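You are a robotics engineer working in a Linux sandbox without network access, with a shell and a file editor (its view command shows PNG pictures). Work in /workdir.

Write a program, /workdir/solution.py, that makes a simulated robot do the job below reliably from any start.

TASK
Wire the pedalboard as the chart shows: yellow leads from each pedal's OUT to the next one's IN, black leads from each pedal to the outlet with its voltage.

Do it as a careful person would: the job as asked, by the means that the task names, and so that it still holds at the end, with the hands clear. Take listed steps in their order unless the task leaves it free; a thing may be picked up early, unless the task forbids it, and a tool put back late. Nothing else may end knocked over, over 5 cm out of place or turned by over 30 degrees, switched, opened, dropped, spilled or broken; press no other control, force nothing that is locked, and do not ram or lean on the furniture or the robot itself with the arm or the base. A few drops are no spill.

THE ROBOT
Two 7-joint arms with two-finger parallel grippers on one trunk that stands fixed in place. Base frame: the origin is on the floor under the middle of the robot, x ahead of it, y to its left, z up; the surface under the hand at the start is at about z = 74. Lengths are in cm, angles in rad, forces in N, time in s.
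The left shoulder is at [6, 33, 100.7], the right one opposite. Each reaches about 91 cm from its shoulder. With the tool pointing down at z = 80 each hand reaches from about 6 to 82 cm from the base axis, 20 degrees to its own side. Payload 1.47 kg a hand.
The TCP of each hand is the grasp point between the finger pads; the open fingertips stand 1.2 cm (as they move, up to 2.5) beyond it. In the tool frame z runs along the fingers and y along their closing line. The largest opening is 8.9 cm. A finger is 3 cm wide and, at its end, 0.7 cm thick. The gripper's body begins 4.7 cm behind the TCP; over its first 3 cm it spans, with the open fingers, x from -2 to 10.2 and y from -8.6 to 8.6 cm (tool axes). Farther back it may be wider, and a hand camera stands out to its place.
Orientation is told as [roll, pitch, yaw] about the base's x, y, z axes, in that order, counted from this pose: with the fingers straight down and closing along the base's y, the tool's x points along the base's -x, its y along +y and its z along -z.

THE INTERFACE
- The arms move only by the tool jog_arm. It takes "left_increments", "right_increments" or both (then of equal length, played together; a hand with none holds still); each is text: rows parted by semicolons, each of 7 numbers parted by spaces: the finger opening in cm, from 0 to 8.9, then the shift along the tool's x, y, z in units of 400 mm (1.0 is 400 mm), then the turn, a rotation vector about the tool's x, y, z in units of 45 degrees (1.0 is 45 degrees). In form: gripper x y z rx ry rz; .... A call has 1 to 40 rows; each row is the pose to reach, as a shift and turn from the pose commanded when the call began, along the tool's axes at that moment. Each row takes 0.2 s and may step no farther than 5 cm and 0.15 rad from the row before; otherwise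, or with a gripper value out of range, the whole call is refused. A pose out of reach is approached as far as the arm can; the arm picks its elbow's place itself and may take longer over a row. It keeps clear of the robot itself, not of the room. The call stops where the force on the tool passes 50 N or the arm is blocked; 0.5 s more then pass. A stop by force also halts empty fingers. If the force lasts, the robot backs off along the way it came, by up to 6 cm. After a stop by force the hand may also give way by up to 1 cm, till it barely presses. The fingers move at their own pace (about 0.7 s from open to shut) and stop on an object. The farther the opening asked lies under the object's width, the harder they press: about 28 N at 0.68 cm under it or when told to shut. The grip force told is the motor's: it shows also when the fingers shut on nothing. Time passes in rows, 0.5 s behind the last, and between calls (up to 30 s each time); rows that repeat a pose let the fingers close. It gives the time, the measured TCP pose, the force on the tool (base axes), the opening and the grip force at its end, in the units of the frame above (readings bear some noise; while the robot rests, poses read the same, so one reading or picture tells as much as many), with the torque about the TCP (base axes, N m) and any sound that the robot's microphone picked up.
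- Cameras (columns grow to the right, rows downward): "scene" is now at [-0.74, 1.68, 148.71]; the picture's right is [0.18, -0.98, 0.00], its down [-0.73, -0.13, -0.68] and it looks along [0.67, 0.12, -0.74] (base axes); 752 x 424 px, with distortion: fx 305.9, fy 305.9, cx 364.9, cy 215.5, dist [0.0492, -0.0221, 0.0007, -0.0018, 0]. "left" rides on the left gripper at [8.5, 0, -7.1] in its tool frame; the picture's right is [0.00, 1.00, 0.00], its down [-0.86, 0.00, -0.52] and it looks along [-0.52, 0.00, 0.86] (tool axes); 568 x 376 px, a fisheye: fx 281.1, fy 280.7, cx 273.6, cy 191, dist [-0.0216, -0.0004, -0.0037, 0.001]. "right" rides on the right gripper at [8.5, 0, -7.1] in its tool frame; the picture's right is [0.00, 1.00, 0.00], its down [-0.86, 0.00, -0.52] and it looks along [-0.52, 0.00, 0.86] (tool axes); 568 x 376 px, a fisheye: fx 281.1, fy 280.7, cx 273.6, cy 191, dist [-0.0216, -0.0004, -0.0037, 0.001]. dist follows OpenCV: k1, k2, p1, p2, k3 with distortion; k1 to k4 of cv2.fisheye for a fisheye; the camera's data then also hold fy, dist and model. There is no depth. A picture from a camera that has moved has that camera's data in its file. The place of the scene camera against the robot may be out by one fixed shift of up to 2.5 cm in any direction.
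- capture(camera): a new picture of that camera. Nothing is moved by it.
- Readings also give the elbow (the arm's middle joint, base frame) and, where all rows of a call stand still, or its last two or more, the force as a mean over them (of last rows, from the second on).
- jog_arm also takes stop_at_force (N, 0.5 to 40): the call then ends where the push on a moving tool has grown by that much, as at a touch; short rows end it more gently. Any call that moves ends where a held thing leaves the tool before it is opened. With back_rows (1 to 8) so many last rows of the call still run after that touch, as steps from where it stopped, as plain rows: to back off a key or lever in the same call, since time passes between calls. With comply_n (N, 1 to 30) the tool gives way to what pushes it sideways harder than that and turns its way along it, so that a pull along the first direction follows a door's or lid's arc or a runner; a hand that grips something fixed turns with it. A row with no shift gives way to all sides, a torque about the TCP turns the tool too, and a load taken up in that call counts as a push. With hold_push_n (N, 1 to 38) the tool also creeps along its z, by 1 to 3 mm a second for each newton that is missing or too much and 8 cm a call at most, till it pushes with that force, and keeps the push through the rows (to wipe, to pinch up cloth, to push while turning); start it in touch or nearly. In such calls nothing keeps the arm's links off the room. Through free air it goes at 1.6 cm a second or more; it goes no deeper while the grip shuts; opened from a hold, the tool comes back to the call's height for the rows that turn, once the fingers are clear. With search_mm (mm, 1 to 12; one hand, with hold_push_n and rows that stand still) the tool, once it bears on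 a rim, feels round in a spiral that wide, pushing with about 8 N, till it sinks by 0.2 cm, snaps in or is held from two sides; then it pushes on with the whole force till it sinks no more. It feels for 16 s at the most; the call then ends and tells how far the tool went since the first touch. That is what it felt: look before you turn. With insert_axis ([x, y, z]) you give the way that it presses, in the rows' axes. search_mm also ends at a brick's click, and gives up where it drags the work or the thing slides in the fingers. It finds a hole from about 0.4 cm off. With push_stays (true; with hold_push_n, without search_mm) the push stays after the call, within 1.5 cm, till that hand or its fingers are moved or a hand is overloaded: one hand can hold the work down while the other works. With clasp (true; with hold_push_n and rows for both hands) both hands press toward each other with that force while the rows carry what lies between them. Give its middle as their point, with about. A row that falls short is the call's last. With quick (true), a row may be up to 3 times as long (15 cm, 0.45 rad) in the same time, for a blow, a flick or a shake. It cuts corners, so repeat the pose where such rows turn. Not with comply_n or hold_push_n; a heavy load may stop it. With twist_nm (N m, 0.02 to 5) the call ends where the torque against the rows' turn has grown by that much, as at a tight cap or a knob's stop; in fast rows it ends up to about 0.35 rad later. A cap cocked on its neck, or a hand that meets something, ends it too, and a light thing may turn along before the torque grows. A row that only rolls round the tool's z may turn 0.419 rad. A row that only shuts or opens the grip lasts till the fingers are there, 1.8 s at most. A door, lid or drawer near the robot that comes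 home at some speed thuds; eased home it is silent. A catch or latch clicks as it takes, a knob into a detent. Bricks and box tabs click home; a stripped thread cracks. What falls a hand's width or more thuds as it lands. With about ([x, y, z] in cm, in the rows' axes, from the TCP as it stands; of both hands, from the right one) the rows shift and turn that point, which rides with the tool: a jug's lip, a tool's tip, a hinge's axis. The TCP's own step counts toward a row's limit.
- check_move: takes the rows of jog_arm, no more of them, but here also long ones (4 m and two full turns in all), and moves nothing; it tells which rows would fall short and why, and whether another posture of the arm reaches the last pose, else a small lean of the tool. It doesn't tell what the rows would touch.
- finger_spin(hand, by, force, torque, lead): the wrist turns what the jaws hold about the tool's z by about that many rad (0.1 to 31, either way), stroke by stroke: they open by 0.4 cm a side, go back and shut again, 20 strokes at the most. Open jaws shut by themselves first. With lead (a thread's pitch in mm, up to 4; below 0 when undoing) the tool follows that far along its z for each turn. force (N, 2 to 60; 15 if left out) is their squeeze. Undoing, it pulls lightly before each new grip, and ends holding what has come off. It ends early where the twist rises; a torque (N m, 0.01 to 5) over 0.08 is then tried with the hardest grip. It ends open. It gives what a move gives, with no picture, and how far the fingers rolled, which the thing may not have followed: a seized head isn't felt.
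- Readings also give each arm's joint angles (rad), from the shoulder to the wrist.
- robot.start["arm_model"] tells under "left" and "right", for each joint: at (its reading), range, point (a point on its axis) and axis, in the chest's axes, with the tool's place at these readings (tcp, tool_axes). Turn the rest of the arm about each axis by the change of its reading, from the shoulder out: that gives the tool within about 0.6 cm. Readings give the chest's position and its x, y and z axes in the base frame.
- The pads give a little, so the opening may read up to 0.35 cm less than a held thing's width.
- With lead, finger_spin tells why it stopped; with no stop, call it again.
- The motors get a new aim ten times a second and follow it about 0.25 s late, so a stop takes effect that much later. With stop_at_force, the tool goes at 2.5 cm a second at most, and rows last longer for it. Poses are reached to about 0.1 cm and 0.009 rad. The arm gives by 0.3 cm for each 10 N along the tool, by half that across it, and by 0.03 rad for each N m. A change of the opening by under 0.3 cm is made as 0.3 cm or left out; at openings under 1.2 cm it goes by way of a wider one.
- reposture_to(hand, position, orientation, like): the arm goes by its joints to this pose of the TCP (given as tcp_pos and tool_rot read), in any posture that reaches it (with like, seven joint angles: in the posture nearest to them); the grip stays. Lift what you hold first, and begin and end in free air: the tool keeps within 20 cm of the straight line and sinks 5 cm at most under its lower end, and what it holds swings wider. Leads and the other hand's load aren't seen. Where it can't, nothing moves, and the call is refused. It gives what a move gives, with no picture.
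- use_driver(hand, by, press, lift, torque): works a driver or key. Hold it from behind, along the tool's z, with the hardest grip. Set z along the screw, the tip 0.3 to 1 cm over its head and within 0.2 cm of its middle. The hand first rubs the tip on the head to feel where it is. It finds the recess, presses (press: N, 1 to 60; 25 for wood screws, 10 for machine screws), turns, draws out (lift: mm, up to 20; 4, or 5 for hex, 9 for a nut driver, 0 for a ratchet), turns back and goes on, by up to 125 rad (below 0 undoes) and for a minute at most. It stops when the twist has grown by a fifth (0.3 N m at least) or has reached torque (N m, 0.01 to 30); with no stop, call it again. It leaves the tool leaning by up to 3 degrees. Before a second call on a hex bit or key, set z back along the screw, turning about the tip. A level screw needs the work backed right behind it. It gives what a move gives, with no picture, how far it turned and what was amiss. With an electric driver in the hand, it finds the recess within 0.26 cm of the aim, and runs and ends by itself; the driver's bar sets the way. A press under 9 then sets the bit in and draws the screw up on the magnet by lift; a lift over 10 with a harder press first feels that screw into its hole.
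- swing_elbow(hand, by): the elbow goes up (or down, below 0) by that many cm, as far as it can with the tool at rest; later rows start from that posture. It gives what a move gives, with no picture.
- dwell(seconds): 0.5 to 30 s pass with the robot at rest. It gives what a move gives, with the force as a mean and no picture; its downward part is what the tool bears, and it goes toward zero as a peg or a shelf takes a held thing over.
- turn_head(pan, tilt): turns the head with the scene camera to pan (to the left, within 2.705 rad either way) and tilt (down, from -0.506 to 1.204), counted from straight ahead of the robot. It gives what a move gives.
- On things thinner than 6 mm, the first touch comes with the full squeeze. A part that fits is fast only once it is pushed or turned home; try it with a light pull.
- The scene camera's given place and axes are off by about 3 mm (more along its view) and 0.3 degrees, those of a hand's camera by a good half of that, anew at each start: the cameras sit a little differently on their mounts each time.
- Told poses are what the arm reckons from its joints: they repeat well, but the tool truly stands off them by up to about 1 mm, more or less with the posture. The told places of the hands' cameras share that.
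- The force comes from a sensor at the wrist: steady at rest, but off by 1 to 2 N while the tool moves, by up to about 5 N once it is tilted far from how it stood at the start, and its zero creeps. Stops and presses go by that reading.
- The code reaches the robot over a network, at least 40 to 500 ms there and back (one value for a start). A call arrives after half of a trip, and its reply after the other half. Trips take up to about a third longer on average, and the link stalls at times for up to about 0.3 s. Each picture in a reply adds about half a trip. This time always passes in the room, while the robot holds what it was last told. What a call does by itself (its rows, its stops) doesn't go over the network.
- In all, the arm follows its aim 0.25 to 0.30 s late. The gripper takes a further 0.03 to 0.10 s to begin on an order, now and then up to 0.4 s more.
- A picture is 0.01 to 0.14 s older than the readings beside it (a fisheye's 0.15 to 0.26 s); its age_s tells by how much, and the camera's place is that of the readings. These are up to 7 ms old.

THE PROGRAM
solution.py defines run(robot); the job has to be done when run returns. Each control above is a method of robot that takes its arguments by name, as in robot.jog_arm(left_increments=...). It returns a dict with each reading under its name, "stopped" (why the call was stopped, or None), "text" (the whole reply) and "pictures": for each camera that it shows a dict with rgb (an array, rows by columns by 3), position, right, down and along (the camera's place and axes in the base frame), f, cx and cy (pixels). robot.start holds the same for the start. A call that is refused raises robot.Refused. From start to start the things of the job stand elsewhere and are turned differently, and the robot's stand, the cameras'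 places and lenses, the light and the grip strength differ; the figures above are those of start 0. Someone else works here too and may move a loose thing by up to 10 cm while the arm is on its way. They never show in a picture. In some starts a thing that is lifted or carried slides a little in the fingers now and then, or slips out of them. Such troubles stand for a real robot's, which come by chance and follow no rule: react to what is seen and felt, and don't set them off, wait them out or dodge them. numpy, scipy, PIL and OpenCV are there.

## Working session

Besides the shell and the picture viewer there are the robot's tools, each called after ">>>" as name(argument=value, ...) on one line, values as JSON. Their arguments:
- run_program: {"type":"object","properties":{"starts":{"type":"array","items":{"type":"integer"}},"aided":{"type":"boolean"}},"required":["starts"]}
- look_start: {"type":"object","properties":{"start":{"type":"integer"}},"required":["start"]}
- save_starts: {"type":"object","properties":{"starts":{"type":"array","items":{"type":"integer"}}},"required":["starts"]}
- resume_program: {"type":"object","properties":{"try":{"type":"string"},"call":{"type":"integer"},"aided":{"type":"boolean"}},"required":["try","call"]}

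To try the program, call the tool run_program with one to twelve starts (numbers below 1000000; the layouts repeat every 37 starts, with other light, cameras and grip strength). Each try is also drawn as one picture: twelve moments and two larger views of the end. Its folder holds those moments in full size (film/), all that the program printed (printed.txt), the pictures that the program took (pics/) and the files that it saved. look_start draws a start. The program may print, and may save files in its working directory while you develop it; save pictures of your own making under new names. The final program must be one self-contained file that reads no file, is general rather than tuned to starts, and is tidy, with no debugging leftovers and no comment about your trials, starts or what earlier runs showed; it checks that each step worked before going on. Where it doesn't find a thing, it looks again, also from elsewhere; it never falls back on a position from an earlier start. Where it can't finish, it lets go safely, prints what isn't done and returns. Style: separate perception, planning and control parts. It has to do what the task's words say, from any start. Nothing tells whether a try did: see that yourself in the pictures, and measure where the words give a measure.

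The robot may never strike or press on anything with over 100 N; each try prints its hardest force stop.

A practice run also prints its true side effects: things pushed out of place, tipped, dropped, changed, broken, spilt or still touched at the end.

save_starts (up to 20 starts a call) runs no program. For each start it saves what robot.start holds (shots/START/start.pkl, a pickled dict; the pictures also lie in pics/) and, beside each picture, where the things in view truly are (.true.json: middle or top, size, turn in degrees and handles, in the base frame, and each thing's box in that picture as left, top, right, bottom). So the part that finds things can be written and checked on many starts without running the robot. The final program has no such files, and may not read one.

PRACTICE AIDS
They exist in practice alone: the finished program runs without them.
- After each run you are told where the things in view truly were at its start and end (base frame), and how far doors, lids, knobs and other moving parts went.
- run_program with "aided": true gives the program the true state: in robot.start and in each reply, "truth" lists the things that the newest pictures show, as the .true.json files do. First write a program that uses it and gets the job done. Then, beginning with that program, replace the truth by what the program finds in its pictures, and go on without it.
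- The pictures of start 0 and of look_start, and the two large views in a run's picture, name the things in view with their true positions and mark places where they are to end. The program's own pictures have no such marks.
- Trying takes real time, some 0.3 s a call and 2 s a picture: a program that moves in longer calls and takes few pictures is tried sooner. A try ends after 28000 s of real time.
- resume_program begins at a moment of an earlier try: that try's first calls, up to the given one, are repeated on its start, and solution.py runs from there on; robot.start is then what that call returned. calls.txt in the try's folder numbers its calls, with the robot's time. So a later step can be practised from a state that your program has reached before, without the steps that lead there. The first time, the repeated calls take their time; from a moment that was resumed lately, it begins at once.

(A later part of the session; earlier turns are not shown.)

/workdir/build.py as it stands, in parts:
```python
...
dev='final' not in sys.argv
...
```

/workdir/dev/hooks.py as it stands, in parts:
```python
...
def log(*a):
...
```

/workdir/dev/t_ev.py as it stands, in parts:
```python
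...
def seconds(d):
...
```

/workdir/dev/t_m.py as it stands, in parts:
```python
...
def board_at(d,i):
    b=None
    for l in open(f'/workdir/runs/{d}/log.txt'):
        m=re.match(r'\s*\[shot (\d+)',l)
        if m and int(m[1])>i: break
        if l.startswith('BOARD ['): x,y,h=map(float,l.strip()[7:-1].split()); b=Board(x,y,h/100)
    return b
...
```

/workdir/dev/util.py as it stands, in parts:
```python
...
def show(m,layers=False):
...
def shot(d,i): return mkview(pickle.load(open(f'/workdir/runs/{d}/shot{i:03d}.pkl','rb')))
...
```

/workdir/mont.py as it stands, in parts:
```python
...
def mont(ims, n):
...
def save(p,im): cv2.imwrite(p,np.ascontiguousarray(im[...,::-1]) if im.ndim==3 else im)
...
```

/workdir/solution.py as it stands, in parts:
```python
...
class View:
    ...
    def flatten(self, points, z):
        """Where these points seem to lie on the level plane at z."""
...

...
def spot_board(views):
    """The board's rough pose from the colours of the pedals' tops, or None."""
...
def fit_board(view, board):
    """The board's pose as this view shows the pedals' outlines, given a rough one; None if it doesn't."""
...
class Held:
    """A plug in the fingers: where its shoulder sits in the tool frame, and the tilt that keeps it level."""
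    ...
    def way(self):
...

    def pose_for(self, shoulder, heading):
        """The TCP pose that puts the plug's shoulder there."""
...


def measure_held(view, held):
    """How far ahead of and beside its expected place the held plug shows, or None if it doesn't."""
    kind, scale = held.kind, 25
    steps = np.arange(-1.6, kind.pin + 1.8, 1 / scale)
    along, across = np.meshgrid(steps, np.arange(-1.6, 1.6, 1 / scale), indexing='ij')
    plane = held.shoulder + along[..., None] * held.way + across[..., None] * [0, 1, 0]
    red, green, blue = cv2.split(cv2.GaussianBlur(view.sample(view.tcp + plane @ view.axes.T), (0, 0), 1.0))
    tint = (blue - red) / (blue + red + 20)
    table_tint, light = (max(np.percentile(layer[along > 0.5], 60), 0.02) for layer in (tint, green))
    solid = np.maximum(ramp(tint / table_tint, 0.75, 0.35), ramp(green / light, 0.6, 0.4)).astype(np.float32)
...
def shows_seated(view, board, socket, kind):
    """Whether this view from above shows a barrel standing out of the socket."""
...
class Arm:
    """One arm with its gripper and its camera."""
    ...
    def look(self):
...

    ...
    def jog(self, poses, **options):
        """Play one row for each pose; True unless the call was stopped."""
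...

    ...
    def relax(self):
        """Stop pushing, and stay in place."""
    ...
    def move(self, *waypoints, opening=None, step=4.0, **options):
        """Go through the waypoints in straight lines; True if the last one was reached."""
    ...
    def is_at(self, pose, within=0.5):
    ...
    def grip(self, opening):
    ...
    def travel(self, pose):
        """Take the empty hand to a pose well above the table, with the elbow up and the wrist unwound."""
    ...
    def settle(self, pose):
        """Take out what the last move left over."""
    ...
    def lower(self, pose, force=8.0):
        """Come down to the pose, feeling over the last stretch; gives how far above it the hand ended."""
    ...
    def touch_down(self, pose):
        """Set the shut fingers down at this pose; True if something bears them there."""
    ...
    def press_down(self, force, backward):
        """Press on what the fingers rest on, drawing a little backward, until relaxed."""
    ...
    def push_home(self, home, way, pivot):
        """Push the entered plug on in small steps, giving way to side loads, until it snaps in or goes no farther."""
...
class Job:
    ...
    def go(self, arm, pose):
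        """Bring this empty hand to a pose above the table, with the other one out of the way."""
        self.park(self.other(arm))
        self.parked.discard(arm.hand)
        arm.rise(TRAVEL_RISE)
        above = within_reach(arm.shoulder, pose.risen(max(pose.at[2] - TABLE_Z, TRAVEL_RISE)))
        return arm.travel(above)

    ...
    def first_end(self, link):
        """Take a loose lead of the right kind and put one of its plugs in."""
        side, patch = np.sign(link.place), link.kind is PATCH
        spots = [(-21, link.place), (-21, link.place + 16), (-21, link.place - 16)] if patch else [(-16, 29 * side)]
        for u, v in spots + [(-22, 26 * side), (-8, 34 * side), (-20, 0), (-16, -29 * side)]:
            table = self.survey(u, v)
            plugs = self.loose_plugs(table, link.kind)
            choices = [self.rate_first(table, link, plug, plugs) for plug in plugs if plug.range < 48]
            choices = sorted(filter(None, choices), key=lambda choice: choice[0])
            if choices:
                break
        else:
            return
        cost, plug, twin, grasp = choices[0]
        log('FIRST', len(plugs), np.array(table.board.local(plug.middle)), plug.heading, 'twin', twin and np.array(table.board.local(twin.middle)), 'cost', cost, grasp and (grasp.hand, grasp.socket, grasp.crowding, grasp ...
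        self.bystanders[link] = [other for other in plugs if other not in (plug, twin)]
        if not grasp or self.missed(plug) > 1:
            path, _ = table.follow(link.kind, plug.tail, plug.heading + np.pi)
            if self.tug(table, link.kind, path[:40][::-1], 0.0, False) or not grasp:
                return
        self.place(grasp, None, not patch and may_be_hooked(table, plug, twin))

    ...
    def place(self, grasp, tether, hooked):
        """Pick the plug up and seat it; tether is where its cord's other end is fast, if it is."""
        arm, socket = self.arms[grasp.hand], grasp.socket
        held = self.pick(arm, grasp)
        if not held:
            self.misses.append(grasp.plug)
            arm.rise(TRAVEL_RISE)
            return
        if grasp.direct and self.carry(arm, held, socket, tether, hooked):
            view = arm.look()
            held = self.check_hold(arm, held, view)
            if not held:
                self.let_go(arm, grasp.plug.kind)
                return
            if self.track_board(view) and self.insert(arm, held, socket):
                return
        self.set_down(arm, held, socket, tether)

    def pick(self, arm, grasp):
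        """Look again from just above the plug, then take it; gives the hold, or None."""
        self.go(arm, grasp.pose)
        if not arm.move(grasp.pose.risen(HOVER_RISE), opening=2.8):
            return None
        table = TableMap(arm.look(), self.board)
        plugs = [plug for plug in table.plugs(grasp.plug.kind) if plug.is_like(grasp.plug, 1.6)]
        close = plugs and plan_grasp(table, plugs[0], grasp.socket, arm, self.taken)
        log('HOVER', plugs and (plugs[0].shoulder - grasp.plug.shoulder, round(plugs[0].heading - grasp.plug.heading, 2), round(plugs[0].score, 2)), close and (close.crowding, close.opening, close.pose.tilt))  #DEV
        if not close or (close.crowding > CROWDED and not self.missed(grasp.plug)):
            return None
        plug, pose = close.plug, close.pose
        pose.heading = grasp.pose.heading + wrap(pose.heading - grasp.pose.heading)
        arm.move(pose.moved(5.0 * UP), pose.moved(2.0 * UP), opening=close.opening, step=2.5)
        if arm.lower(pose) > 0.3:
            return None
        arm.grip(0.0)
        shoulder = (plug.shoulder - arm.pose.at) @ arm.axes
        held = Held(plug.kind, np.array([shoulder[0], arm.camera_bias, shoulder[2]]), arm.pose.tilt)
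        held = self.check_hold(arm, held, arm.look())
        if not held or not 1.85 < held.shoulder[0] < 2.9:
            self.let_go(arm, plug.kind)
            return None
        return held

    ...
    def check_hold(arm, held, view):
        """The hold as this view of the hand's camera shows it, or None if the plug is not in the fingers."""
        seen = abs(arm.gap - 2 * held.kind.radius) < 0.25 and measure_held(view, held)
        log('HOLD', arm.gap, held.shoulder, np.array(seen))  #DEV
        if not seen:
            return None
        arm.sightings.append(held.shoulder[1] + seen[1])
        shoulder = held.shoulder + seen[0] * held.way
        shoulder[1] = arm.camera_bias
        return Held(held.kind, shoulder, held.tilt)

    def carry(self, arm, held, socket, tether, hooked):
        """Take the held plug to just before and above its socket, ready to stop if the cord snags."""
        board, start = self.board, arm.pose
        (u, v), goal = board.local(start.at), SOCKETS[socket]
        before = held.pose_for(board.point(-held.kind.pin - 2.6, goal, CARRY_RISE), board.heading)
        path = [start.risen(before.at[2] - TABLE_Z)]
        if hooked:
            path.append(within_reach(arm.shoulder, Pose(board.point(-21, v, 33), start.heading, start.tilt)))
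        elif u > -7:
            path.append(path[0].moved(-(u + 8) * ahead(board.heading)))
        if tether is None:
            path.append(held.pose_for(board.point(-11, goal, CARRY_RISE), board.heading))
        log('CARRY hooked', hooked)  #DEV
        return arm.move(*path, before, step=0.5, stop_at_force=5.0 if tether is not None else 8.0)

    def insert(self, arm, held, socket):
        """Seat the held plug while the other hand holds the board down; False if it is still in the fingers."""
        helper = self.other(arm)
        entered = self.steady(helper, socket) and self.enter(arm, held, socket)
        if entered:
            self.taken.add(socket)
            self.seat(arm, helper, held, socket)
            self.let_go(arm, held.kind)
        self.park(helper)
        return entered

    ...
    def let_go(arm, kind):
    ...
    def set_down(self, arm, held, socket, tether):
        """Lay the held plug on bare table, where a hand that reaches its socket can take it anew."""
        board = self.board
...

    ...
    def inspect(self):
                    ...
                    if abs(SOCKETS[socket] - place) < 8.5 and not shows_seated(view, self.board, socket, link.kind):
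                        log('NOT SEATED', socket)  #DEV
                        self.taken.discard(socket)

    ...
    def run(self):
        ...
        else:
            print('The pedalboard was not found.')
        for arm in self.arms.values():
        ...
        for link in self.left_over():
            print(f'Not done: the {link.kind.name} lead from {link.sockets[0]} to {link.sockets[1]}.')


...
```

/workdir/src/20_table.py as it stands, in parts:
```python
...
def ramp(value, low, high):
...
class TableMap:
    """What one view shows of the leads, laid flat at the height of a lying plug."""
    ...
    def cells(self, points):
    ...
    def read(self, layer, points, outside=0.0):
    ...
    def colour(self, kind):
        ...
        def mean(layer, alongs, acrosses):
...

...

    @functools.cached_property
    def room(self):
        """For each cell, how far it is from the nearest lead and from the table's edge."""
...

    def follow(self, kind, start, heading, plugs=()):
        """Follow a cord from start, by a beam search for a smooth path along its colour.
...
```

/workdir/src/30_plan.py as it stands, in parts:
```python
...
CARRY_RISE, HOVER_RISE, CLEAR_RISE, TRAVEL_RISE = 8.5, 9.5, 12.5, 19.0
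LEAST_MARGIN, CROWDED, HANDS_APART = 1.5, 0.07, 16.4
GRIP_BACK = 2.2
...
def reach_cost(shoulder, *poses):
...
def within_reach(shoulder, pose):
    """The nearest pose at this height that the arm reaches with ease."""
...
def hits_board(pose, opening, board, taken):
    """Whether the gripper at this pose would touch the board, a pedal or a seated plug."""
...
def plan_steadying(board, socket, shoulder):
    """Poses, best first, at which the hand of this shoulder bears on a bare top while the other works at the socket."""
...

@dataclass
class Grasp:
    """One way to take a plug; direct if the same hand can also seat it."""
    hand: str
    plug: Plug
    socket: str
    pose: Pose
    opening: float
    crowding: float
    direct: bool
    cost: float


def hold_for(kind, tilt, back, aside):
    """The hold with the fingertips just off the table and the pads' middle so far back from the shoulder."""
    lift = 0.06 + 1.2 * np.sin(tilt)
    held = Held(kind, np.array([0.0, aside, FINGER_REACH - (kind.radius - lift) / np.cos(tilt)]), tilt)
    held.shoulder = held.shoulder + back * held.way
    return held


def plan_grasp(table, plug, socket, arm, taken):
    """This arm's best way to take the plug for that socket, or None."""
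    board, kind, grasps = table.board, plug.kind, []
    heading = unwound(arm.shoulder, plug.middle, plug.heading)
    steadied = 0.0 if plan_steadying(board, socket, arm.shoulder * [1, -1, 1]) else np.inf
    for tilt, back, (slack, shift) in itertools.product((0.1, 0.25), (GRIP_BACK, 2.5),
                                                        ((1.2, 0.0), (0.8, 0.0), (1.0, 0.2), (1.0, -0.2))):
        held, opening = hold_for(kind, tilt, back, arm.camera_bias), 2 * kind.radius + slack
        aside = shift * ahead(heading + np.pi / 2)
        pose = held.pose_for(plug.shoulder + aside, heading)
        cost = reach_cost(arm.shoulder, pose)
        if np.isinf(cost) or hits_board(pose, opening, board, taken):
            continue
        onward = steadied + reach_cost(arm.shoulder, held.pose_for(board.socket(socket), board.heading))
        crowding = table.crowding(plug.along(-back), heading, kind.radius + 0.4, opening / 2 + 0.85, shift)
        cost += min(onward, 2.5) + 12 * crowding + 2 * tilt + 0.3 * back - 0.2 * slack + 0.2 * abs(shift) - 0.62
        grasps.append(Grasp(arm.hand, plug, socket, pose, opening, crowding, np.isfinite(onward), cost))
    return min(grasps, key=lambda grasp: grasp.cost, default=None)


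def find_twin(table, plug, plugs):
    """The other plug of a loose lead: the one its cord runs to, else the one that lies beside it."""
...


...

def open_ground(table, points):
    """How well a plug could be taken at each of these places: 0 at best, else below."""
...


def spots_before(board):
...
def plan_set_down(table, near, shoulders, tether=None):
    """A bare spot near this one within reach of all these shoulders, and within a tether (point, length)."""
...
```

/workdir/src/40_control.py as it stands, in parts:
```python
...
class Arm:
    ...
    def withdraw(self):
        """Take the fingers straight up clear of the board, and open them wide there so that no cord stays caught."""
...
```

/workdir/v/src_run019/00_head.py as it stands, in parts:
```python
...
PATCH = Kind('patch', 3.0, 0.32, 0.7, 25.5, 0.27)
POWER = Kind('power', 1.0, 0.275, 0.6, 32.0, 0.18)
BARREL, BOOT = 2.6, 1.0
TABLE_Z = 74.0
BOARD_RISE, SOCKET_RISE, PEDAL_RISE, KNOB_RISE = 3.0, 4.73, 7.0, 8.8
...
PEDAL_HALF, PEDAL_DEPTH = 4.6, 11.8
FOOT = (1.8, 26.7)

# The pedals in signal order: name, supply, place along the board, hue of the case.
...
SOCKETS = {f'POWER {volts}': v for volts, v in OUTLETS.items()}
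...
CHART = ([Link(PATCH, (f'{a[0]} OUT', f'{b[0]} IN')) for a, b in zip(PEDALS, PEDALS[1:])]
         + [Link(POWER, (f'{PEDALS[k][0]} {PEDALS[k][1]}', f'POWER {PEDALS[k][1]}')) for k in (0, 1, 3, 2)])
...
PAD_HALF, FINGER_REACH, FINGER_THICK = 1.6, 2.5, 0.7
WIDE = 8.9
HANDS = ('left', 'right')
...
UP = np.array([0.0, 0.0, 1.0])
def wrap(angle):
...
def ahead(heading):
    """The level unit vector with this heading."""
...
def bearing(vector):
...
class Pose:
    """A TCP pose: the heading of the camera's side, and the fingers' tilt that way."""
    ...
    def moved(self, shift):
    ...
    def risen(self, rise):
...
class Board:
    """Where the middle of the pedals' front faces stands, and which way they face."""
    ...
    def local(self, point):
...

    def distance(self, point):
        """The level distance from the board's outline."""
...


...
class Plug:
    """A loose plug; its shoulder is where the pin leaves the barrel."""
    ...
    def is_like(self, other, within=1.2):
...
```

```bash
cd /workdir; python - <<'E'
def sub(path, old, new, count=1):
    s=open(path).read()
    assert s.count(old)>=1, (path, old)
    open(path,'w').write(s.replace(old,new,count))
P='/workdir/src/30_plan.py'
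s=open(P).read()
a=s.index('def find_twin'); b=s.index('def open_ground'); c=s.index('@dataclass\nclass Tug')
s=s[:a]+'''def cord_costs(table, plug, plugs):
    """The other plugs that show clearly, each with the cost of following this plug's cord to it."""
    others = [other for other in plugs if other is not plug and other.score > 0.65]
    _, reached = table.follow(plug.kind, plug.tail, plug.heading + np.pi, others)
    return {other: cost for other, (cost, _) in zip(others, reached)}


def find_twin(table, plug, plugs):
    """The other plug of a loose lead: the one its cord runs to, else the one that lies beside it."""
    costs = {other: min(cost, 9 + 2 * abs(np.linalg.norm(other.middle - plug.middle) - 4.0)
                        + 2 * abs((other.middle - plug.middle) @ ahead(plug.heading))
                        + 4 * abs(wrap(other.heading - plug.heading)))
             for other, cost in cord_costs(table, plug, plugs).items()}
    return min(costs, key=costs.get) if min(costs.values(), default=np.inf) < 16 else None


def may_be_hooked(table, ends):
    """Whether the cord of these plugs runs under the board, where it may lie round a foot."""
    paths = [table.follow(end.kind, end.tail, end.heading + np.pi)[0][:int(end.kind.cord)] for end in ends if end]
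    lost = [path[-1] + 3.0 * ahead(bearing(path[-1] - path[-4])) for path in paths if 4 < len(path) < 28]
    return table.board.distance(np.vstack(paths + lost)).min() < 1.0


'''+s[b:c]+'''@dataclass
class Lay:
    """A new way for a cord to lie: the place and the turn for each point of its path, and its plug's place."""
    points: np.ndarray
    turns: np.ndarray
    plug: np.ndarray


def run_of(path):
    """The heading at each point of a path, counting whole turns."""
    return np.unwrap(bearing(np.gradient(ndimage.gaussian_filter1d(path, 1.5, axis=0, mode='nearest'), axis=0)))


def shifted_lays(table, plug, path):
    """A loose lead moved as it is, so that this plug comes to other places."""
    spots = spots_before(table.board)
    apart = np.linalg.norm(spots - plug.middle, axis=1)
    best = np.argsort(0.1 * apart + 9 * (apart < 5) - open_ground(table, spots))[:150:5]
    return [Lay(path + spot - plug.middle, np.zeros(len(path)), spot) for spot in spots[best]]


def swung_lays(board, kind, anchor, path, arcs):
    """A lead with one plug seated, led straight out and then round a wide bend, which it keeps by itself."""
    steps, outward = np.arange(0, kind.cord + BOOT + BARREL / 2, 0.5), board.heading + np.pi
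    index, run = np.minimum(np.round(2 * arcs).astype(int), len(steps) - 1), run_of(path)
    bent, lays = run - run[0] + wrap(run[0] - outward), []
    for share, side, swing in itertools.product((0.3, 0.45, 0.55), (-1, 1), np.radians(np.arange(50, 131, 20))):
        bend = side * swing * ramp(steps - share * kind.cord, -5, 5)
        points = board.point(-BARREL - BOOT, SOCKETS[anchor]) + 0.47 * np.cumsum(ahead(outward + bend), axis=0)
        lays.append(Lay(points[index], bend[index] - bent, points[-1]))
    return lays


@dataclass
class Tug:
    """Where to pinch a cord and where to take it, so that its plug comes to lie on bare table."""
    hand: str
    pinch: Pose
    goal: Pose
    cost: float


def plan_tugs(table, kind, path, leashes, lays, arm, taken):
    """This arm's tugs on a cord along path, whose points are so far from its plug, toward one of the lays."""
    board, run, tugs = table.board, run_of(path), []
    grounds = open_ground(table, np.array([lay.plug for lay in lays]))

    def is_free(pose):
        return (abs(pose.heading - bearing(pose.at - arm.shoulder)) < 3.0
                and np.isfinite(reach_cost(arm.shoulder, pose)) and not hits_board(pose, 2.2, board, taken))

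    for k in np.flatnonzero((leashes > 4.5) & (leashes < kind.cord - 8))[::2]:
        point = table.view.flatten(path[k], TABLE_Z + kind.cord_radius)
        crowding = table.crowding(point, run[k], kind.cord_radius + 0.45, 1.8, 0.0)
        if table.read(table.room[1], point[None])[0] < 0.8:
            continue
        for heading in wrap(run[k]) + np.pi * np.arange(-2, 3):
            pinch = Pose(point, heading).risen(FINGER_REACH)
            for lay, ground in zip(lays, grounds) if is_free(pinch) else ():
                goal, turn = Pose(lay.points[k], heading + lay.turns[k]).risen(FINGER_REACH), abs(lay.turns[k])
                cost = 30 * crowding + 0.2 * leashes[k] - ground + 0.2 * turn + 3 * max(turn - 2.6, 0)
                if is_free(goal):
                    tugs.append(Tug(arm.hand, pinch, goal, cost + 0.01 * np.linalg.norm(point - arm.shoulder)))
    return tugs
'''
open(P,'w').write(s)

sub('/workdir/src/20_table.py','''    @functools.cached_property
    def room''','''    def cord_beside(self, kind, point, heading):
        """The shift from this place onto the cord that runs by it with this heading, or None."""
        shifts = np.outer(np.linspace(-1.2, 1.2, 49), ahead(heading + np.pi / 2))
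        points = self.view.flatten(point + shifts[:, None] + np.outer(np.linspace(-0.8, 0.8, 9), ahead(heading)), self.Z)
        cover = ndimage.gaussian_filter1d(self.read(self.colour(kind), points).mean(1), 3)
        best = np.argmax(cover - 0.2 * np.linalg.norm(shifts, axis=1))
        return shifts[best] if cover[best] > 0.3 else None

    @functools.cached_property
    def room''')
sub('/workdir/src/00_head.py','''    def distance(self, point):''','''    def tail(self, name):
        """Where the cord leaves the plug in this socket."""
        return self.point(-BARREL - BOOT, SOCKETS[name], SOCKET_RISE)

    def distance(self, point):''')
sub('/workdir/src/00_head.py','FOOT = (1.8, 26.7)\n','')
E
cat > src/50_job.py <<'E'
# --------------------------------------------------------------------- the job


class Job:
    """Wires the chart lead by lead: one hand takes a plug to its socket while the other holds the board down."""
    ROUNDS, TRIES = 3, 10

    def __init__(self, robot):
        self.sounds = set()
        self.arms = {hand: Arm(robot, hand, self.sounds) for hand in HANDS}
        self.parked = set()
        self.board = self.table = None
        self.taken, self.snapped = set(), set()
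        self.bystanders = {link: [] for link in CHART}
        self.misses, self.tugs = [], []

    # ---- moving about

    def go(self, arm, pose):
        """Bring this empty hand to a pose above the table, with the other one out of the way."""
        self.park(self.other(arm))
        self.parked.discard(arm.hand)
        arm.withdraw()
        above = within_reach(arm.shoulder, pose.risen(max(pose.at[2] - TABLE_Z, TRAVEL_RISE)))
        return arm.travel(above)

    def park(self, arm):
        if arm.hand not in self.parked:
            arm.withdraw()
            arm.travel(Pose(arm.shoulder + [30.0, 19.0 * arm.side, 3.0], 0.5 * arm.side, 0.2))
            self.parked.add(arm.hand)

    def other(self, arm):
        return self.arms[HANDS[1 - HANDS.index(arm.hand)]]

    def nearest_arm(self, point):
        return min(self.arms.values(), key=lambda arm: np.linalg.norm(point - arm.shoulder))

    # ---- looking

    def look_from(self, pose):
        """The nearer arm, and its view from this pose."""
        arm = self.nearest_arm(pose.at)
        self.go(arm, pose)
        pose = within_reach(arm.shoulder, pose)
        if arm.opening < WIDE or not arm.is_at(pose):
            arm.move(pose, pose, opening=WIDE)
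        return arm, arm.look()

    def find_board(self):
        looks = []
        for x, y in ((52, 30), (52, -15), (62, 8), (42, 8), (60, 45), (60, -35)):
            looks.append(self.look_from(Pose(np.array([x, y, TABLE_Z + 26.0]), 0.0, 0.55)))
            rough = spot_board([view for _, view in looks]) if len(looks) > 1 else None
            if rough and any([self.track_board(*look, rough) for look in looks]):
                return True
        return False

    def track_board(self, arm, view, guess=None):
        """Take the board's pose from this arm's view, if it shows it."""
        fit = fit_board(view, guess or self.board)
        log('BOARD', fit and np.array([fit[0].x, fit[0].y, 100 * fit[0].heading]), fit and fit[1])  #DEV
        if fit:
            self.board = fit[0]
            arm.setbacks.append(fit[1])
        return bool(fit)

    def survey(self, u, v):
        _, view = self.look_from(Pose(self.board.point(u, v, 25.5), self.board.heading, 0.33))
        self.table = TableMap(view, self.board)
        return self.table

    def loose_plugs(self, table, kind):
        """The plugs in the view that are not the seated ones."""
        seated = table.view.flatten(np.reshape([table.board.point(u, SOCKETS[socket], SOCKET_RISE)
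                                                for socket in self.taken for u in (-1.3, -2.6)], (-1, 3)), table.Z)
        return [plug for plug in table.plugs(kind)
                if np.all(np.linalg.norm(seated - plug.middle, axis=1) > (1.2 if plug.score > 0.85 else 2.0))]

    def best_grasp(self, table, plug, socket):
        grasps = [plan_grasp(table, plug, socket, arm, self.taken) for arm in self.arms.values()]
        grasps = [grasp for grasp in grasps if grasp]
        for grasp in grasps:
            grasp.cost += 0.004 * np.linalg.norm(plug.middle - self.arms[grasp.hand].shoulder) + self.missed(plug)
        return min(grasps, key=lambda grasp: grasp.cost, default=None)

    def missed(self, plug):
        return sum(plug.is_like(miss) for miss in self.misses)

    # ---- one lead

    def wire(self, link):
        for attempt in range(self.TRIES):
            if 'pop' in self.sounds:
                self.secure(link)
            empty = [socket for socket in link.sockets if socket not in self.taken]
            log('LINK', link.sockets, 'attempt', attempt, 'empty', empty); log_state(self)  #DEV
            if len(empty) == 2:
                self.first_end(link)
            elif empty:
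                self.second_end(link, next(iter(set(link.sockets) - set(empty))), empty[0])
            else:
                return

    def first_end(self, link):
        """Take a loose lead of the right kind and put one of its plugs in."""
        side, patch = np.sign(link.place), link.kind is PATCH
        spots = [(-21, link.place), (-21, link.place + 16), (-21, link.place - 16)] if patch else [(-16, 29 * side)]
        for u, v in spots + [(-22, 26 * side), (-8, 34 * side), (-20, 0), (-16, -29 * side)]:
            table = self.survey(u, v)
            plugs = [plug for plug in self.loose_plugs(table, link.kind) if plug.score > 0.65]
            choices = [self.rate_first(table, link, plug, plugs) for plug in plugs if plug.range < 48]
            choices = sorted(filter(None, choices), key=lambda choice: choice[0])
            if choices:
                break
        else:
            self.find_board()
            return
        cost, plug, twin, grasp, hooked = choices[0]
        log('FIRST', len(plugs), np.array(table.board.local(plug.middle)), plug.heading, 'twin', twin and np.array(table.board.local(twin.middle)), 'cost', cost, grasp and (grasp.hand, grasp.socket, grasp.crowding, grasp.direct), [round(float(c[0]), 1) for c in choices])  #DEV
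        self.bystanders[link] = [other for other in plugs if other not in (plug, twin)]
        if not grasp or self.missed(plug) > 1:
            path, _ = table.follow(link.kind, plug.tail, plug.heading + np.pi)
            leashes = BOOT + BARREL / 2 + 0.5 * np.arange(len(path))
            if self.tug(table, link.kind, path, leashes, shifted_lays(table, plug, path)) or not grasp:
                return
        self.place(grasp, None, hooked)

    def rate_first(self, table, link, plug, plugs):
        """The cost of beginning the link with this plug; with it the plug, its twin, the grasp and if it is hooked.

        A lead lies in a U. If the turn to its socket opens the U, the twin stays on the bare table;
        if it closes it, the twin swings round toward the board.
        """
        twin = find_twin(table, plug, plugs)
        unfinished = any(len(self.taken & set(other.sockets)) == 1 for other in CHART if other.kind is link.kind)
        if unfinished and not twin:
            return None
        twin_side = np.sign((twin.middle - plug.middle) @ ahead(plug.heading + np.pi / 2)) if twin else 0.0
        socket = link.sockets[1] if link.kind is PATCH and twin_side > 0 else link.sockets[0]
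        grasp = self.best_grasp(table, plug, socket)
        hooked = may_be_hooked(table, (plug, twin))
        v = table.board.local(plug.middle)[1]
        cost = -0.06 * v if link.kind is PATCH else -0.1 * v * np.sign(link.place)
        cost += 1.0 * hooked + 2.0 * (not twin) + 3.0 * ramp(plug.score, 0.85, 0.65)
        if grasp:
            cost += grasp.cost + 2.0 * ramp(twin_side * (table.board.heading - grasp.pose.heading), 0.3, 1.2)
        return cost + 8.0 * (not grasp), plug, twin, grasp, hooked

    def second_end(self, link, anchor, socket):
        """Put in the other plug of the lead that is seated in the anchor socket."""
        kind = link.kind
        table, path, plug = self.find_mate(link, anchor)
        grasp = plug and self.best_grasp(table, plug, socket)
        log('  grasp', grasp and (grasp.hand, grasp.crowding, grasp.direct, grasp.cost))  #DEV
        if not grasp or self.missed(plug) > (grasp.crowding < 2 * CROWDED):
            arcs = np.linspace(0, kind.cord, len(path)) if plug else 0.5 * np.arange(len(path))
            lays = swung_lays(table.board, kind, anchor, path, arcs)
            if self.tug(table, kind, path, kind.cord + BOOT + BARREL / 2 - arcs, lays) or not grasp:
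                return
        self.place(grasp, table.board.tail(anchor), False)

    def find_mate(self, link, anchor):
        """Look for the other end of the seated lead: gives a view, the cord's path in it, and the plug or None.

        A plug is the mate if the cord leads to it far better than to any other loose plug,
        or, failing that in all views, if it is the only plug in the cord's reach that is not accounted for.
        """
        kind, v, guesses = link.kind, SOCKETS[anchor], []
        for u, shift in ((-20, 3 if kind is PATCH else 9), (-12, 16), (-23, -10), (-26, 8)):
            table = self.survey(u, v + np.sign(v) * shift)
            tail, plugs = table.board.tail(anchor), self.loose_plugs(table, kind)
            near = [plug for plug in plugs if np.linalg.norm(plug.tail - tail) < kind.cord + 2]
            shown, reached = table.follow(kind, tail, table.board.heading + np.pi, near)
            guesses.append((40 - 0.25 * len(shown), table, shown, None))
            strays = []
            for plug, (cost, path) in zip(near, reached):
                rival = min([25.0, *cord_costs(table, plug, plugs).values()])
                unmoved = any(plug.is_like(other) for other in self.bystanders[link])
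                log('  MATE?', np.array(table.board.local(plug.middle)), plug.heading, 'score', plug.score, 'cost', cost, 'rival', rival, unmoved)  #DEV
                if rival - cost - 10 * unmoved > 10:
                    return table, path, plug
                if rival > 18 and not unmoved:
                    strays.append((cost, path, plug))
            expected = sum(np.linalg.norm(other.tail - tail) < kind.cord + 2 for other in self.bystanders[link])
            clear = [plug for plug in near if plug.score > 0.75]
            for cost, path, plug in strays:
                sole = [stray for *_, stray in strays if stray in clear] == [plug] and len(clear) > expected
                if sole or cost < 22:
                    guesses.append((min(cost, 22) - 10 * sole, table, path if cost < 60 else shown, plug if sole else None))
            log('SECOND shown', len(shown) / 2, 'expected', expected, [(round(float(g[0]), 1), bool(g[3])) for g in guesses])  #DEV
        if min(guess[0] for guess in guesses) > 36:
            self.find_board()
        return min(guesses, key=lambda guess: guess[0])[1:]

    # ---- one plug

    def place(self, grasp, tether, hooked):
        """Pick the plug up and seat it; tether is where its cord's other end is fast, if it is."""
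        arm, socket = self.arms[grasp.hand], grasp.socket
        held = self.pick(arm, grasp)
        if not held:
            self.misses.append(grasp.plug)
            arm.withdraw()
            return
        if grasp.direct and self.carry(arm, held, socket, tether, hooked):
            view = arm.look()
            held = self.check_hold(arm, held, view)
            if not held:
                arm.let_go(grasp.plug.kind)
                return
            if self.track_board(arm, view) and self.insert(arm, held, socket):
                return
        self.set_down(arm, held, socket, tether)
        if grasp.direct:
            self.find_board()

    def pick(self, arm, grasp):
        """Look again from just above the plug, then take it; gives the hold, or None."""
        self.go(arm, grasp.pose)
        if not arm.move(grasp.pose.risen(HOVER_RISE), opening=2.8):
            return None
        table = TableMap(arm.look(), self.board)
        plugs = [plug for plug in table.plugs(grasp.plug.kind) if plug.is_like(grasp.plug, 1.6)]
        close = plugs and plan_grasp(table, plugs[0], grasp.socket, arm, self.taken)
        log('HOVER', plugs and (plugs[0].shoulder - grasp.plug.shoulder, round(plugs[0].heading - grasp.plug.heading, 2), round(plugs[0].score, 2)), close and (close.crowding, close.opening, close.pose.tilt))  #DEV
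        if not close or (close.crowding > CROWDED and not self.missed(grasp.plug)):
            return None
        plug, pose = close.plug, close.pose
        pose.heading = grasp.pose.heading + wrap(pose.heading - grasp.pose.heading)
        arm.move(pose.moved(5.0 * UP), pose.moved(2.0 * UP), opening=close.opening, step=2.5)
        if arm.lower(pose) > 0.3:
            return None
        arm.grip(0.0)
        shoulder = (plug.shoulder - arm.pose.at) @ arm.axes
        held = Held(plug.kind, np.array([shoulder[0], arm.camera_bias, shoulder[2]]), arm.pose.tilt)
        held = self.check_hold(arm, held, arm.look())
        if not held or not 1.72 < held.shoulder[0] < 3.0:
            arm.let_go(plug.kind)
            return None
        return held

    @staticmethod
    def check_hold(arm, held, view):
        """The hold as this view of the hand's camera shows it, or None if the plug is not in the fingers."""
        seen = abs(arm.gap - 2 * held.kind.radius) < 0.25 and measure_held(view, held)
        log('HOLD', arm.gap, held.shoulder, np.array(seen))  #DEV
        if not seen:
            return None
        arm.sightings.append(held.shoulder[1] + seen[1])
        shoulder = held.shoulder + seen[0] * held.way
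        shoulder[1] = arm.camera_bias
        return Held(held.kind, shoulder, held.tilt)

    def carry(self, arm, held, socket, tether, hooked):
        """Take the held plug to just before and above its socket, ready to stop if the cord snags."""
        board, start = self.board, arm.pose
        (u, v), goal = board.local(start.at), SOCKETS[socket]
        before = held.pose_for(board.point(-held.kind.pin - 2.6, goal, CARRY_RISE), board.heading)
        path = [start.risen(before.at[2] - TABLE_Z)]
        if hooked:
            back = path[0].moved(-max(u + 21, 0) * ahead(board.heading))
            path += [within_reach(arm.shoulder, back.risen(33.0)), within_reach(arm.shoulder, back)]
        elif u > -7:
            path.append(path[0].moved(-(u + 8) * ahead(board.heading)))
        if tether is None:
            path.append(held.pose_for(board.point(-11, goal, CARRY_RISE), board.heading))
        log('CARRY hooked', hooked)  #DEV
        return arm.move(*path, before, step=0.5, stop_at_force=5.0 if tether is not None else 8.0)

    def insert(self, arm, held, socket):
        """Seat the held plug while the other hand holds the board down; False if it is still in the fingers."""
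        self.sounds.discard('snap')
        entered = self.steady(self.other(arm), socket) and self.enter(arm, held, socket)
        if entered:
            self.taken.add(socket)
            self.seat(arm, held, socket)
            arm.let_go(held.kind)
        self.park(self.other(arm))
        return entered

    def steady(self, helper, socket):
        self.parked.discard(helper.hand)
        for pose in plan_steadying(self.board, socket, helper.shoulder)[:2]:
            log('STEADY', np.array(self.board.local(pose.at)), pose.heading, pose.tilt)  #DEV
            helper.withdraw()
            helper.travel(within_reach(helper.shoulder, pose.risen(TRAVEL_RISE)))
            if helper.touch_down(pose):
                return True
        return False

    def push(self, arm, home, kind, force):
        """Push the plug toward home with the board held down, unless it has snapped in already."""
        helper = self.other(arm)
        if 'snap' not in self.sounds:
            helper.press_down(-ahead(home.heading))
            arm.push_home(home, kind.pin, force)
            helper.relax()
        log('INSERT', self.sounds, 'off', arm.pose.at - home.at, 'tilt', arm.pose.tilt - home.tilt, 'yaw', arm.pose.heading - home.heading)  #DEV

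    def enter(self, arm, held, socket):
        """Push the pin into the socket, feeling round for its mouth if need be; else come away and give False."""
        board, pin = self.board, held.kind.pin
        inward, home = ahead(board.heading), held.pose_for(board.socket(socket), board.heading)
        near = home.moved(-(pin + 0.6) * inward)
        arm.move(near.risen(arm.pose.at[2] - TABLE_Z), step=2.0)
        for search in (0, 4, 8):
            arm.move(near, step=0.5, stop_at_force=8.0)
            if not arm.is_at(near):
                break
            arm.settle(near)
            arm.move(home.moved(-0.4 * pin * inward), step=0.2, stop_at_force=7.0)
            if search:
                arm.jog([arm.pose] * 3, hold_push_n=9, search_mm=search, insert_axis=held.way.tolist(),
                        about=(held.shoulder + pin * held.way).tolist())
            self.push(arm, home, held.kind, 32.0)
            if 'snap' in self.sounds or (home.at - arm.pose.at) @ inward < pin - 0.35:
                return True
            arm.move(arm.pose.moved(-0.8 * inward), step=0.5)
        arm.move(arm.pose.moved(-1.0 * inward), arm.pose.moved(-1.0 * inward + 4.0 * UP), step=1.5)
        return False

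    def seat(self, arm, held, socket):
        """Until the entered plug has snapped in, look again, grip it anew and push harder."""
        kind, helper = held.kind, self.other(arm)
        held = hold_for(kind, held.tilt, GRIP_BACK - 0.2, arm.camera_bias)
        for force in (36.0, 42.0, 46.0):
            if 'snap' in self.sounds:
                break
            arm.grip(2 * kind.radius + 0.7)
            if not self.track_board(arm, arm.look()):
                self.track_board(helper, helper.look())
            home = held.pose_for(self.board.socket(socket), self.board.heading)
            arm.move(home.moved(-0.6 * ahead(home.heading)), step=1.0)
            arm.rest = arm.read('force')
            arm.grip(0.0)
            if arm.gap < kind.radius:
                self.taken.discard(socket)
                return
            self.push(arm, home, kind, force)
        if 'snap' in self.sounds:
            self.snapped.add(socket)

    def set_down(self, arm, held, socket, tether):
        """Lay the held plug on bare table, where a hand that reaches its socket can take it anew."""
        board = self.board
        shoulders = [arm.shoulder, self.nearest_arm(board.socket(socket)).shoulder]
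        spot = plan_set_down(self.table, arm.pose.at, shoulders, tether is not None and (tether, held.kind.cord - 7))
        log('SETDOWN', np.array(board.local(spot)))  #DEV
        pose = held.pose_for(spot + 1.3 * ahead(board.heading) + held.kind.radius * UP, board.heading)
        height = CARRY_RISE + FINGER_REACH
        arm.move(arm.pose.risen(height), pose.risen(height), step=0.5, stop_at_force=8.0)
        arm.lower(arm.pose.risen(pose.at[2] - TABLE_Z + 0.1), 5.0)
        arm.let_go(held.kind)

    def tug(self, table, kind, path, leashes, lays):
        """Bring a plug that can't be taken where it lies onto bare table, by its cord; False if there is no way."""
        def cost(tug):
            return tug.cost + sum(1.5 * (np.linalg.norm(tug.pinch.at - old.pinch.at) < 2.5)
                                  + 1.5 * (np.linalg.norm(tug.goal.at - old.goal.at) < 4.0) for old in self.tugs)

        tug = min((tug for arm in self.arms.values()
                   for tug in plan_tugs(table, kind, path, leashes, lays, arm, self.taken)), key=cost, default=None)
        log('TUG', tug and (tug.hand, np.array(table.board.local(tug.pinch.at)), np.array(table.board.local(tug.goal.at)), tug.pinch.heading, tug.goal.heading, tug.cost))  #DEV
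        if not tug:
            return False
        self.tugs.append(tug)
        arm = self.arms[tug.hand]
        self.go(arm, tug.pinch)
        arm.move(tug.pinch.risen(HOVER_RISE), opening=2.2)
        shift = TableMap(arm.look(), self.board).cord_beside(kind, tug.pinch.risen(kind.cord_radius).at, tug.pinch.heading)
        log('  SHIFT', shift)  #DEV
        if shift is not None and arm.lower(tug.pinch.moved(shift - 0.15 * UP), 3.0) < 1.5:
            arm.grip(0.0)
            arm.move(arm.pose.risen(4.5), tug.goal.risen(4.5), tug.goal.moved(0.4 * UP), step=0.5, stop_at_force=5.0)
            arm.grip(3.5)
        arm.withdraw()
        return True

    # ---- the whole board

    def inspect(self):
        """Look down on the row of plugs, and strike off those that two views show to be missing."""
        for place in (17.0, 0.0, -17.0):
            missing = [(socket, link.kind) for link in CHART for socket in link.sockets
                       if socket in self.taken and abs(SOCKETS[socket] - place) < 8.5]
            for u, rise in ((-6.5, 16.0), (-4.0, 20.0)):
                if missing:
                    arm, view = self.look_from(Pose(self.board.point(u, place, rise), self.board.heading, 0.55))
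                    if not self.track_board(arm, view):
                        self.find_board()
                    missing = [(socket, kind) for socket, kind in missing if not shows_seated(view, self.board, socket, kind)]
                    log('NOT SEATED', missing) if missing else 0  #DEV
            self.taken -= {socket for socket, _ in missing}

    def secure(self, link):
        """After a plug was heard to come loose: see which are left, and push those of this lead home again."""
        self.sounds.clear()
        self.inspect()
        for socket in sorted(self.taken & set(link.sockets)):
            arm = self.nearest_arm(self.board.socket(socket))
            held = hold_for(link.kind, 0.1, GRIP_BACK, arm.camera_bias)
            pose = held.pose_for(self.board.point(-0.6, SOCKETS[socket], SOCKET_RISE), self.board.heading)
            self.go(arm, pose)
            arm.move(pose.moved(6.0 * UP), opening=2 * link.kind.radius + 0.9)
            self.sounds.discard('snap')
            if self.steady(self.other(arm), socket) and arm.lower(pose) < 0.3:
                self.seat(arm, held, socket)
            arm.let_go(link.kind)

    def left_over(self):
        return [link for link in CHART if not self.taken >= set(link.sockets)]

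    def run(self):
        if self.board or self.find_board():
            for _ in range(self.ROUNDS):
                for link in self.left_over():
                    self.wire(link)
                self.inspect()
                if not self.left_over():
                    break
        else:
            print('The pedalboard was not found.')
        for arm in self.arms.values():
            self.park(arm)
        for link in self.left_over():
            print(f'Not done: the {link.kind.name} lead from {link.sockets[0]} to {link.sockets[1]}.')
        for socket in sorted(self.taken - self.snapped):
            print(f'The plug in {socket} was not heard to snap home.')


def run(robot):
    Job(robot).run()
E
cat >> dev/hooks.py <<'E'
def log_state(J):
    st = dict(call=_CALLS[0], board=(J.board.x, J.board.y, J.board.heading), taken=sorted(J.taken), snapped=sorted(J.snapped), parked=sorted(J.parked),
              by={CHART.index(l): [(p.kind.name, p.shoulder.round(2).tolist(), round(float(p.heading), 3)) for p in b] for l, b in J.bystanders.items()},
              misses=[(p.kind.name, p.shoulder.round(2).tolist(), round(float(p.heading), 3)) for p in J.misses],
              arms={h: (float(a.turn), float(a.opening), [round(float(x), 3) for x in a.sightings], [round(float(x), 3) for x in a.setbacks]) for h, a in J.arms.items()})
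    st['board'] = tuple(map(float, st['board']))
    print(repr(st), file=open('states.txt', 'a'))
def restore(robot, st):
    J = Job(robot); _CALLS[0] = st['call']
    J.board = Board(*st['board']); J.taken = set(st['taken']); J.snapped = set(st['snapped']); J.parked = set(st['parked'])
    mk = lambda k, s, h: Plug(PATCH if k == 'patch' else POWER, np.array(s), h, 1.0)
    for i, b in st.get('by', {}).items(): J.bystanders[CHART[i]] = [mk(*p) for p in b]
    J.misses = [mk(*p) for p in st.get('misses', [])]
    for h, (turn, opening, sightings, setbacks) in st['arms'].items():
        a = J.arms[h]; a.turn, a.opening, a.sightings, a.setbacks = turn, opening, sightings, setbacks
    return J
E
python build.py && python -m pyflakes solution.py 2>/dev/null | head; sed -i 's/x,y,h=map(float,l.strip()\[7:-1\].split())/x,y,h=map(float,l[7:l.index("]")].split())/' dev/t_m.py
cat > dev/t_tug.py <<'E'
from dev.t_ev import *
class A:
    def __init__(s,h): s.hand=h; s.shoulder=np.array([6,33 if h=='left' else -33,100.7]); s.camera_bias=0
arms=[A('left'),A('right')]
ims=[]
for spec in sys.argv[1:]:
    d,i=spec.split(':'); i=int(i); anchor=[a for j,a,_ in seconds(d) if j==i][0]
    kind=POWER if anchor[-1]=='V' else PATCH
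    b=board_at(d,i); t=TableMap(shot(d,i),b); plugs=t.plugs(kind)
    shown,reached=t.follow(kind,b.tail(anchor),b.heading+np.pi,plugs)
    c,path=min(reached,key=lambda r:r[0],default=(99,None))
    if c<22: arcs=np.linspace(0,kind.cord,len(path))
    else: path=shown; arcs=0.5*np.arange(len(path))
    t0=time.time(); lays=swung_lays(b,kind,anchor,path,arcs)
    tugs=[g for a in arms for g in plan_tugs(t,kind,path,kind.cord+2.3-arcs,lays,a,{anchor})]
    g=min(tugs,key=lambda g:g.cost,default=None)
    im=show(t); cv2.polylines(im,[np.array([pt(t,p) for p in path])],False,(255,0,0),1)
    if g:
        print(spec,anchor,f'{c:.0f}',len(tugs),g.hand,np.array(b.local(g.pinch.at)),np.array(b.local(g.goal.at)),f'{g.pinch.heading:.1f}>{g.goal.heading:.1f} cost {g.cost:.1f} t{time.time()-t0:.1f}')
        cv2.circle(im,pt(t,g.pinch.at),5,(255,0,255),2); cv2.circle(im,pt(t,g.goal.at),5,(0,255,0),2)
        lay=min(lays,key=lambda l:np.linalg.norm((l.points-g.goal.at)[:,:2],axis=1).min())
        cv2.polylines(im,[np.array([pt(t,p) for p in list(lay.points)+[lay.plug]])],False,(0,255,0),1)
    c0=np.round(t.cells(b.point(-14,SOCKETS[anchor]))).astype(int)
    im=cv2.copyMakeBorder(im,300,300,300,300,0)[c0[0]+300-150:c0[0]+300+150,c0[1]+300-220:c0[1]+300+220]
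    ims.append(up(im))
save('v/a.png',mont(ims,3))
E
python -m dev.t_tug 019_start0:22 019_start0:38 019_start13:52 019_start1:8 019_start26:99 019_start26:112
```

```text
019_start0:22 DELAY OUT 20 621 right [ -6.71 -19.33] [-18.3  -21.86] 3.1>1.6 cost 2.6 t0.2
019_start0:38 FUZZ 9V 4 612 left [-7.27 22.76] [-21.66  33.7 ] -2.6>-1.6 cost 2.2 t0.2
019_start13:52 REVERB 24V 5 1027 right [-10.42 -24.55] [-21.66 -31.82] 3.2>1.5 cost 2.6 t0.3
019_start1:8 PHASER IN 2 893 left [-13.75  19.5 ] [-13.31  25.1 ] -2.3>-1.9 cost 2.2 t0.2
019_start26:99 REVERB 24V 13 1488 right [ -9.6  -26.64] [-21.66 -35.11] 2.9>1.6 cost 2.2 t0.4
```

View /workdir/v/a.png

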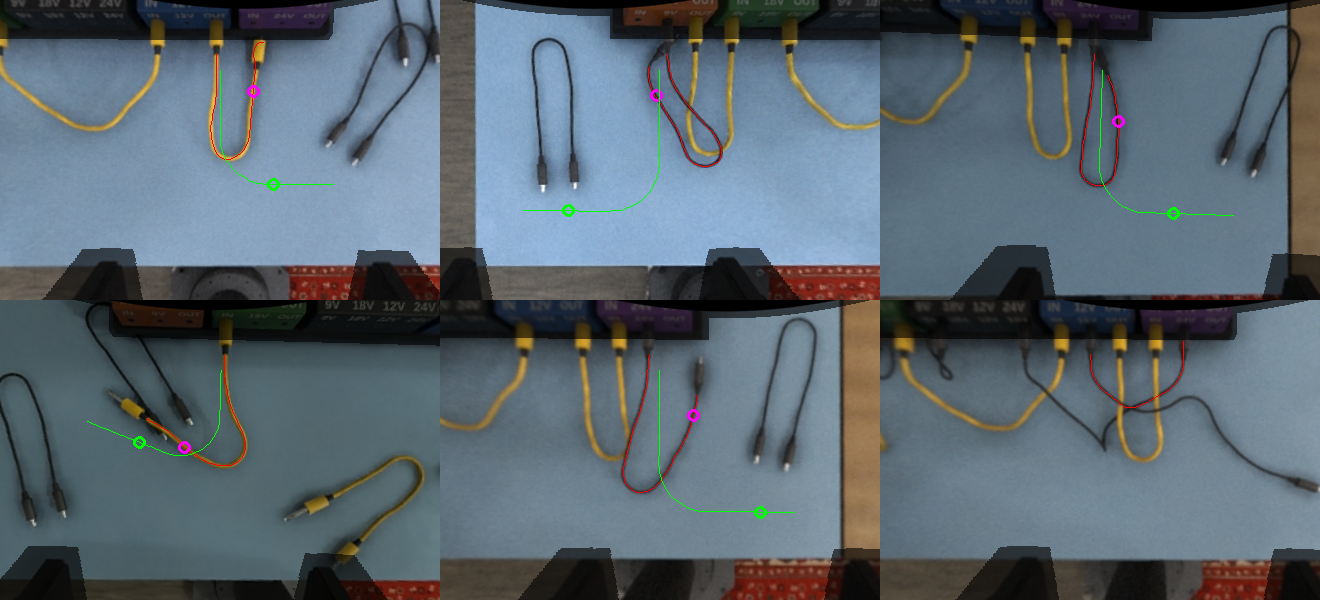

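```bash
cd /workdir; cat > dev/t_x.py <<'E'
from dev.t_ev import *
ims=[]
for spec in sys.argv[1:]:
    d,i=spec.split(':'); i=int(i); anchor=[a for j,a,_ in seconds(d) if j==i][0]
    kind=POWER if anchor[-1]=='V' else PATCH
    b=board_at(d,i); t=TableMap(shot(d,i),b); plugs=[p for p in t.plugs(kind) if p.score>0.7]
    shown,reached=t.follow(kind,b.tail(anchor),b.heading+np.pi,plugs)
    print([(np.array(b.local(p.middle)),round(c,1),len(q)/2) for p,(c,q) in zip(plugs,reached)])
    for lay in (0,1):
        im=show(t,lay)
        if lay:
            for c,path in reached: cv2.polylines(im,[np.array([pt(t,p) for p in path])],False,(255,0,0),1)
        c0=np.round(t.cells(b.point(-14,SOCKETS[anchor]*1.6))).astype(int)
        ims.append(cv2.resize(up(cv2.copyMakeBorder(im,300,300,300,300,0)[c0[0]+300-130:c0[0]+300+150,c0[1]+300-220:c0[1]+300+220]),None,fx=1.5,fy=1.5))
save('v/a.png',mont(ims,2))
E
python -m dev.t_x 019_start26:112 019_start26:113
```

```text
[(array([-18.3 , -37.83]), np.float64(241.6), 25.0)]
[(array([-18.13, -37.78]), np.float64(15.7), 34.5)]
```

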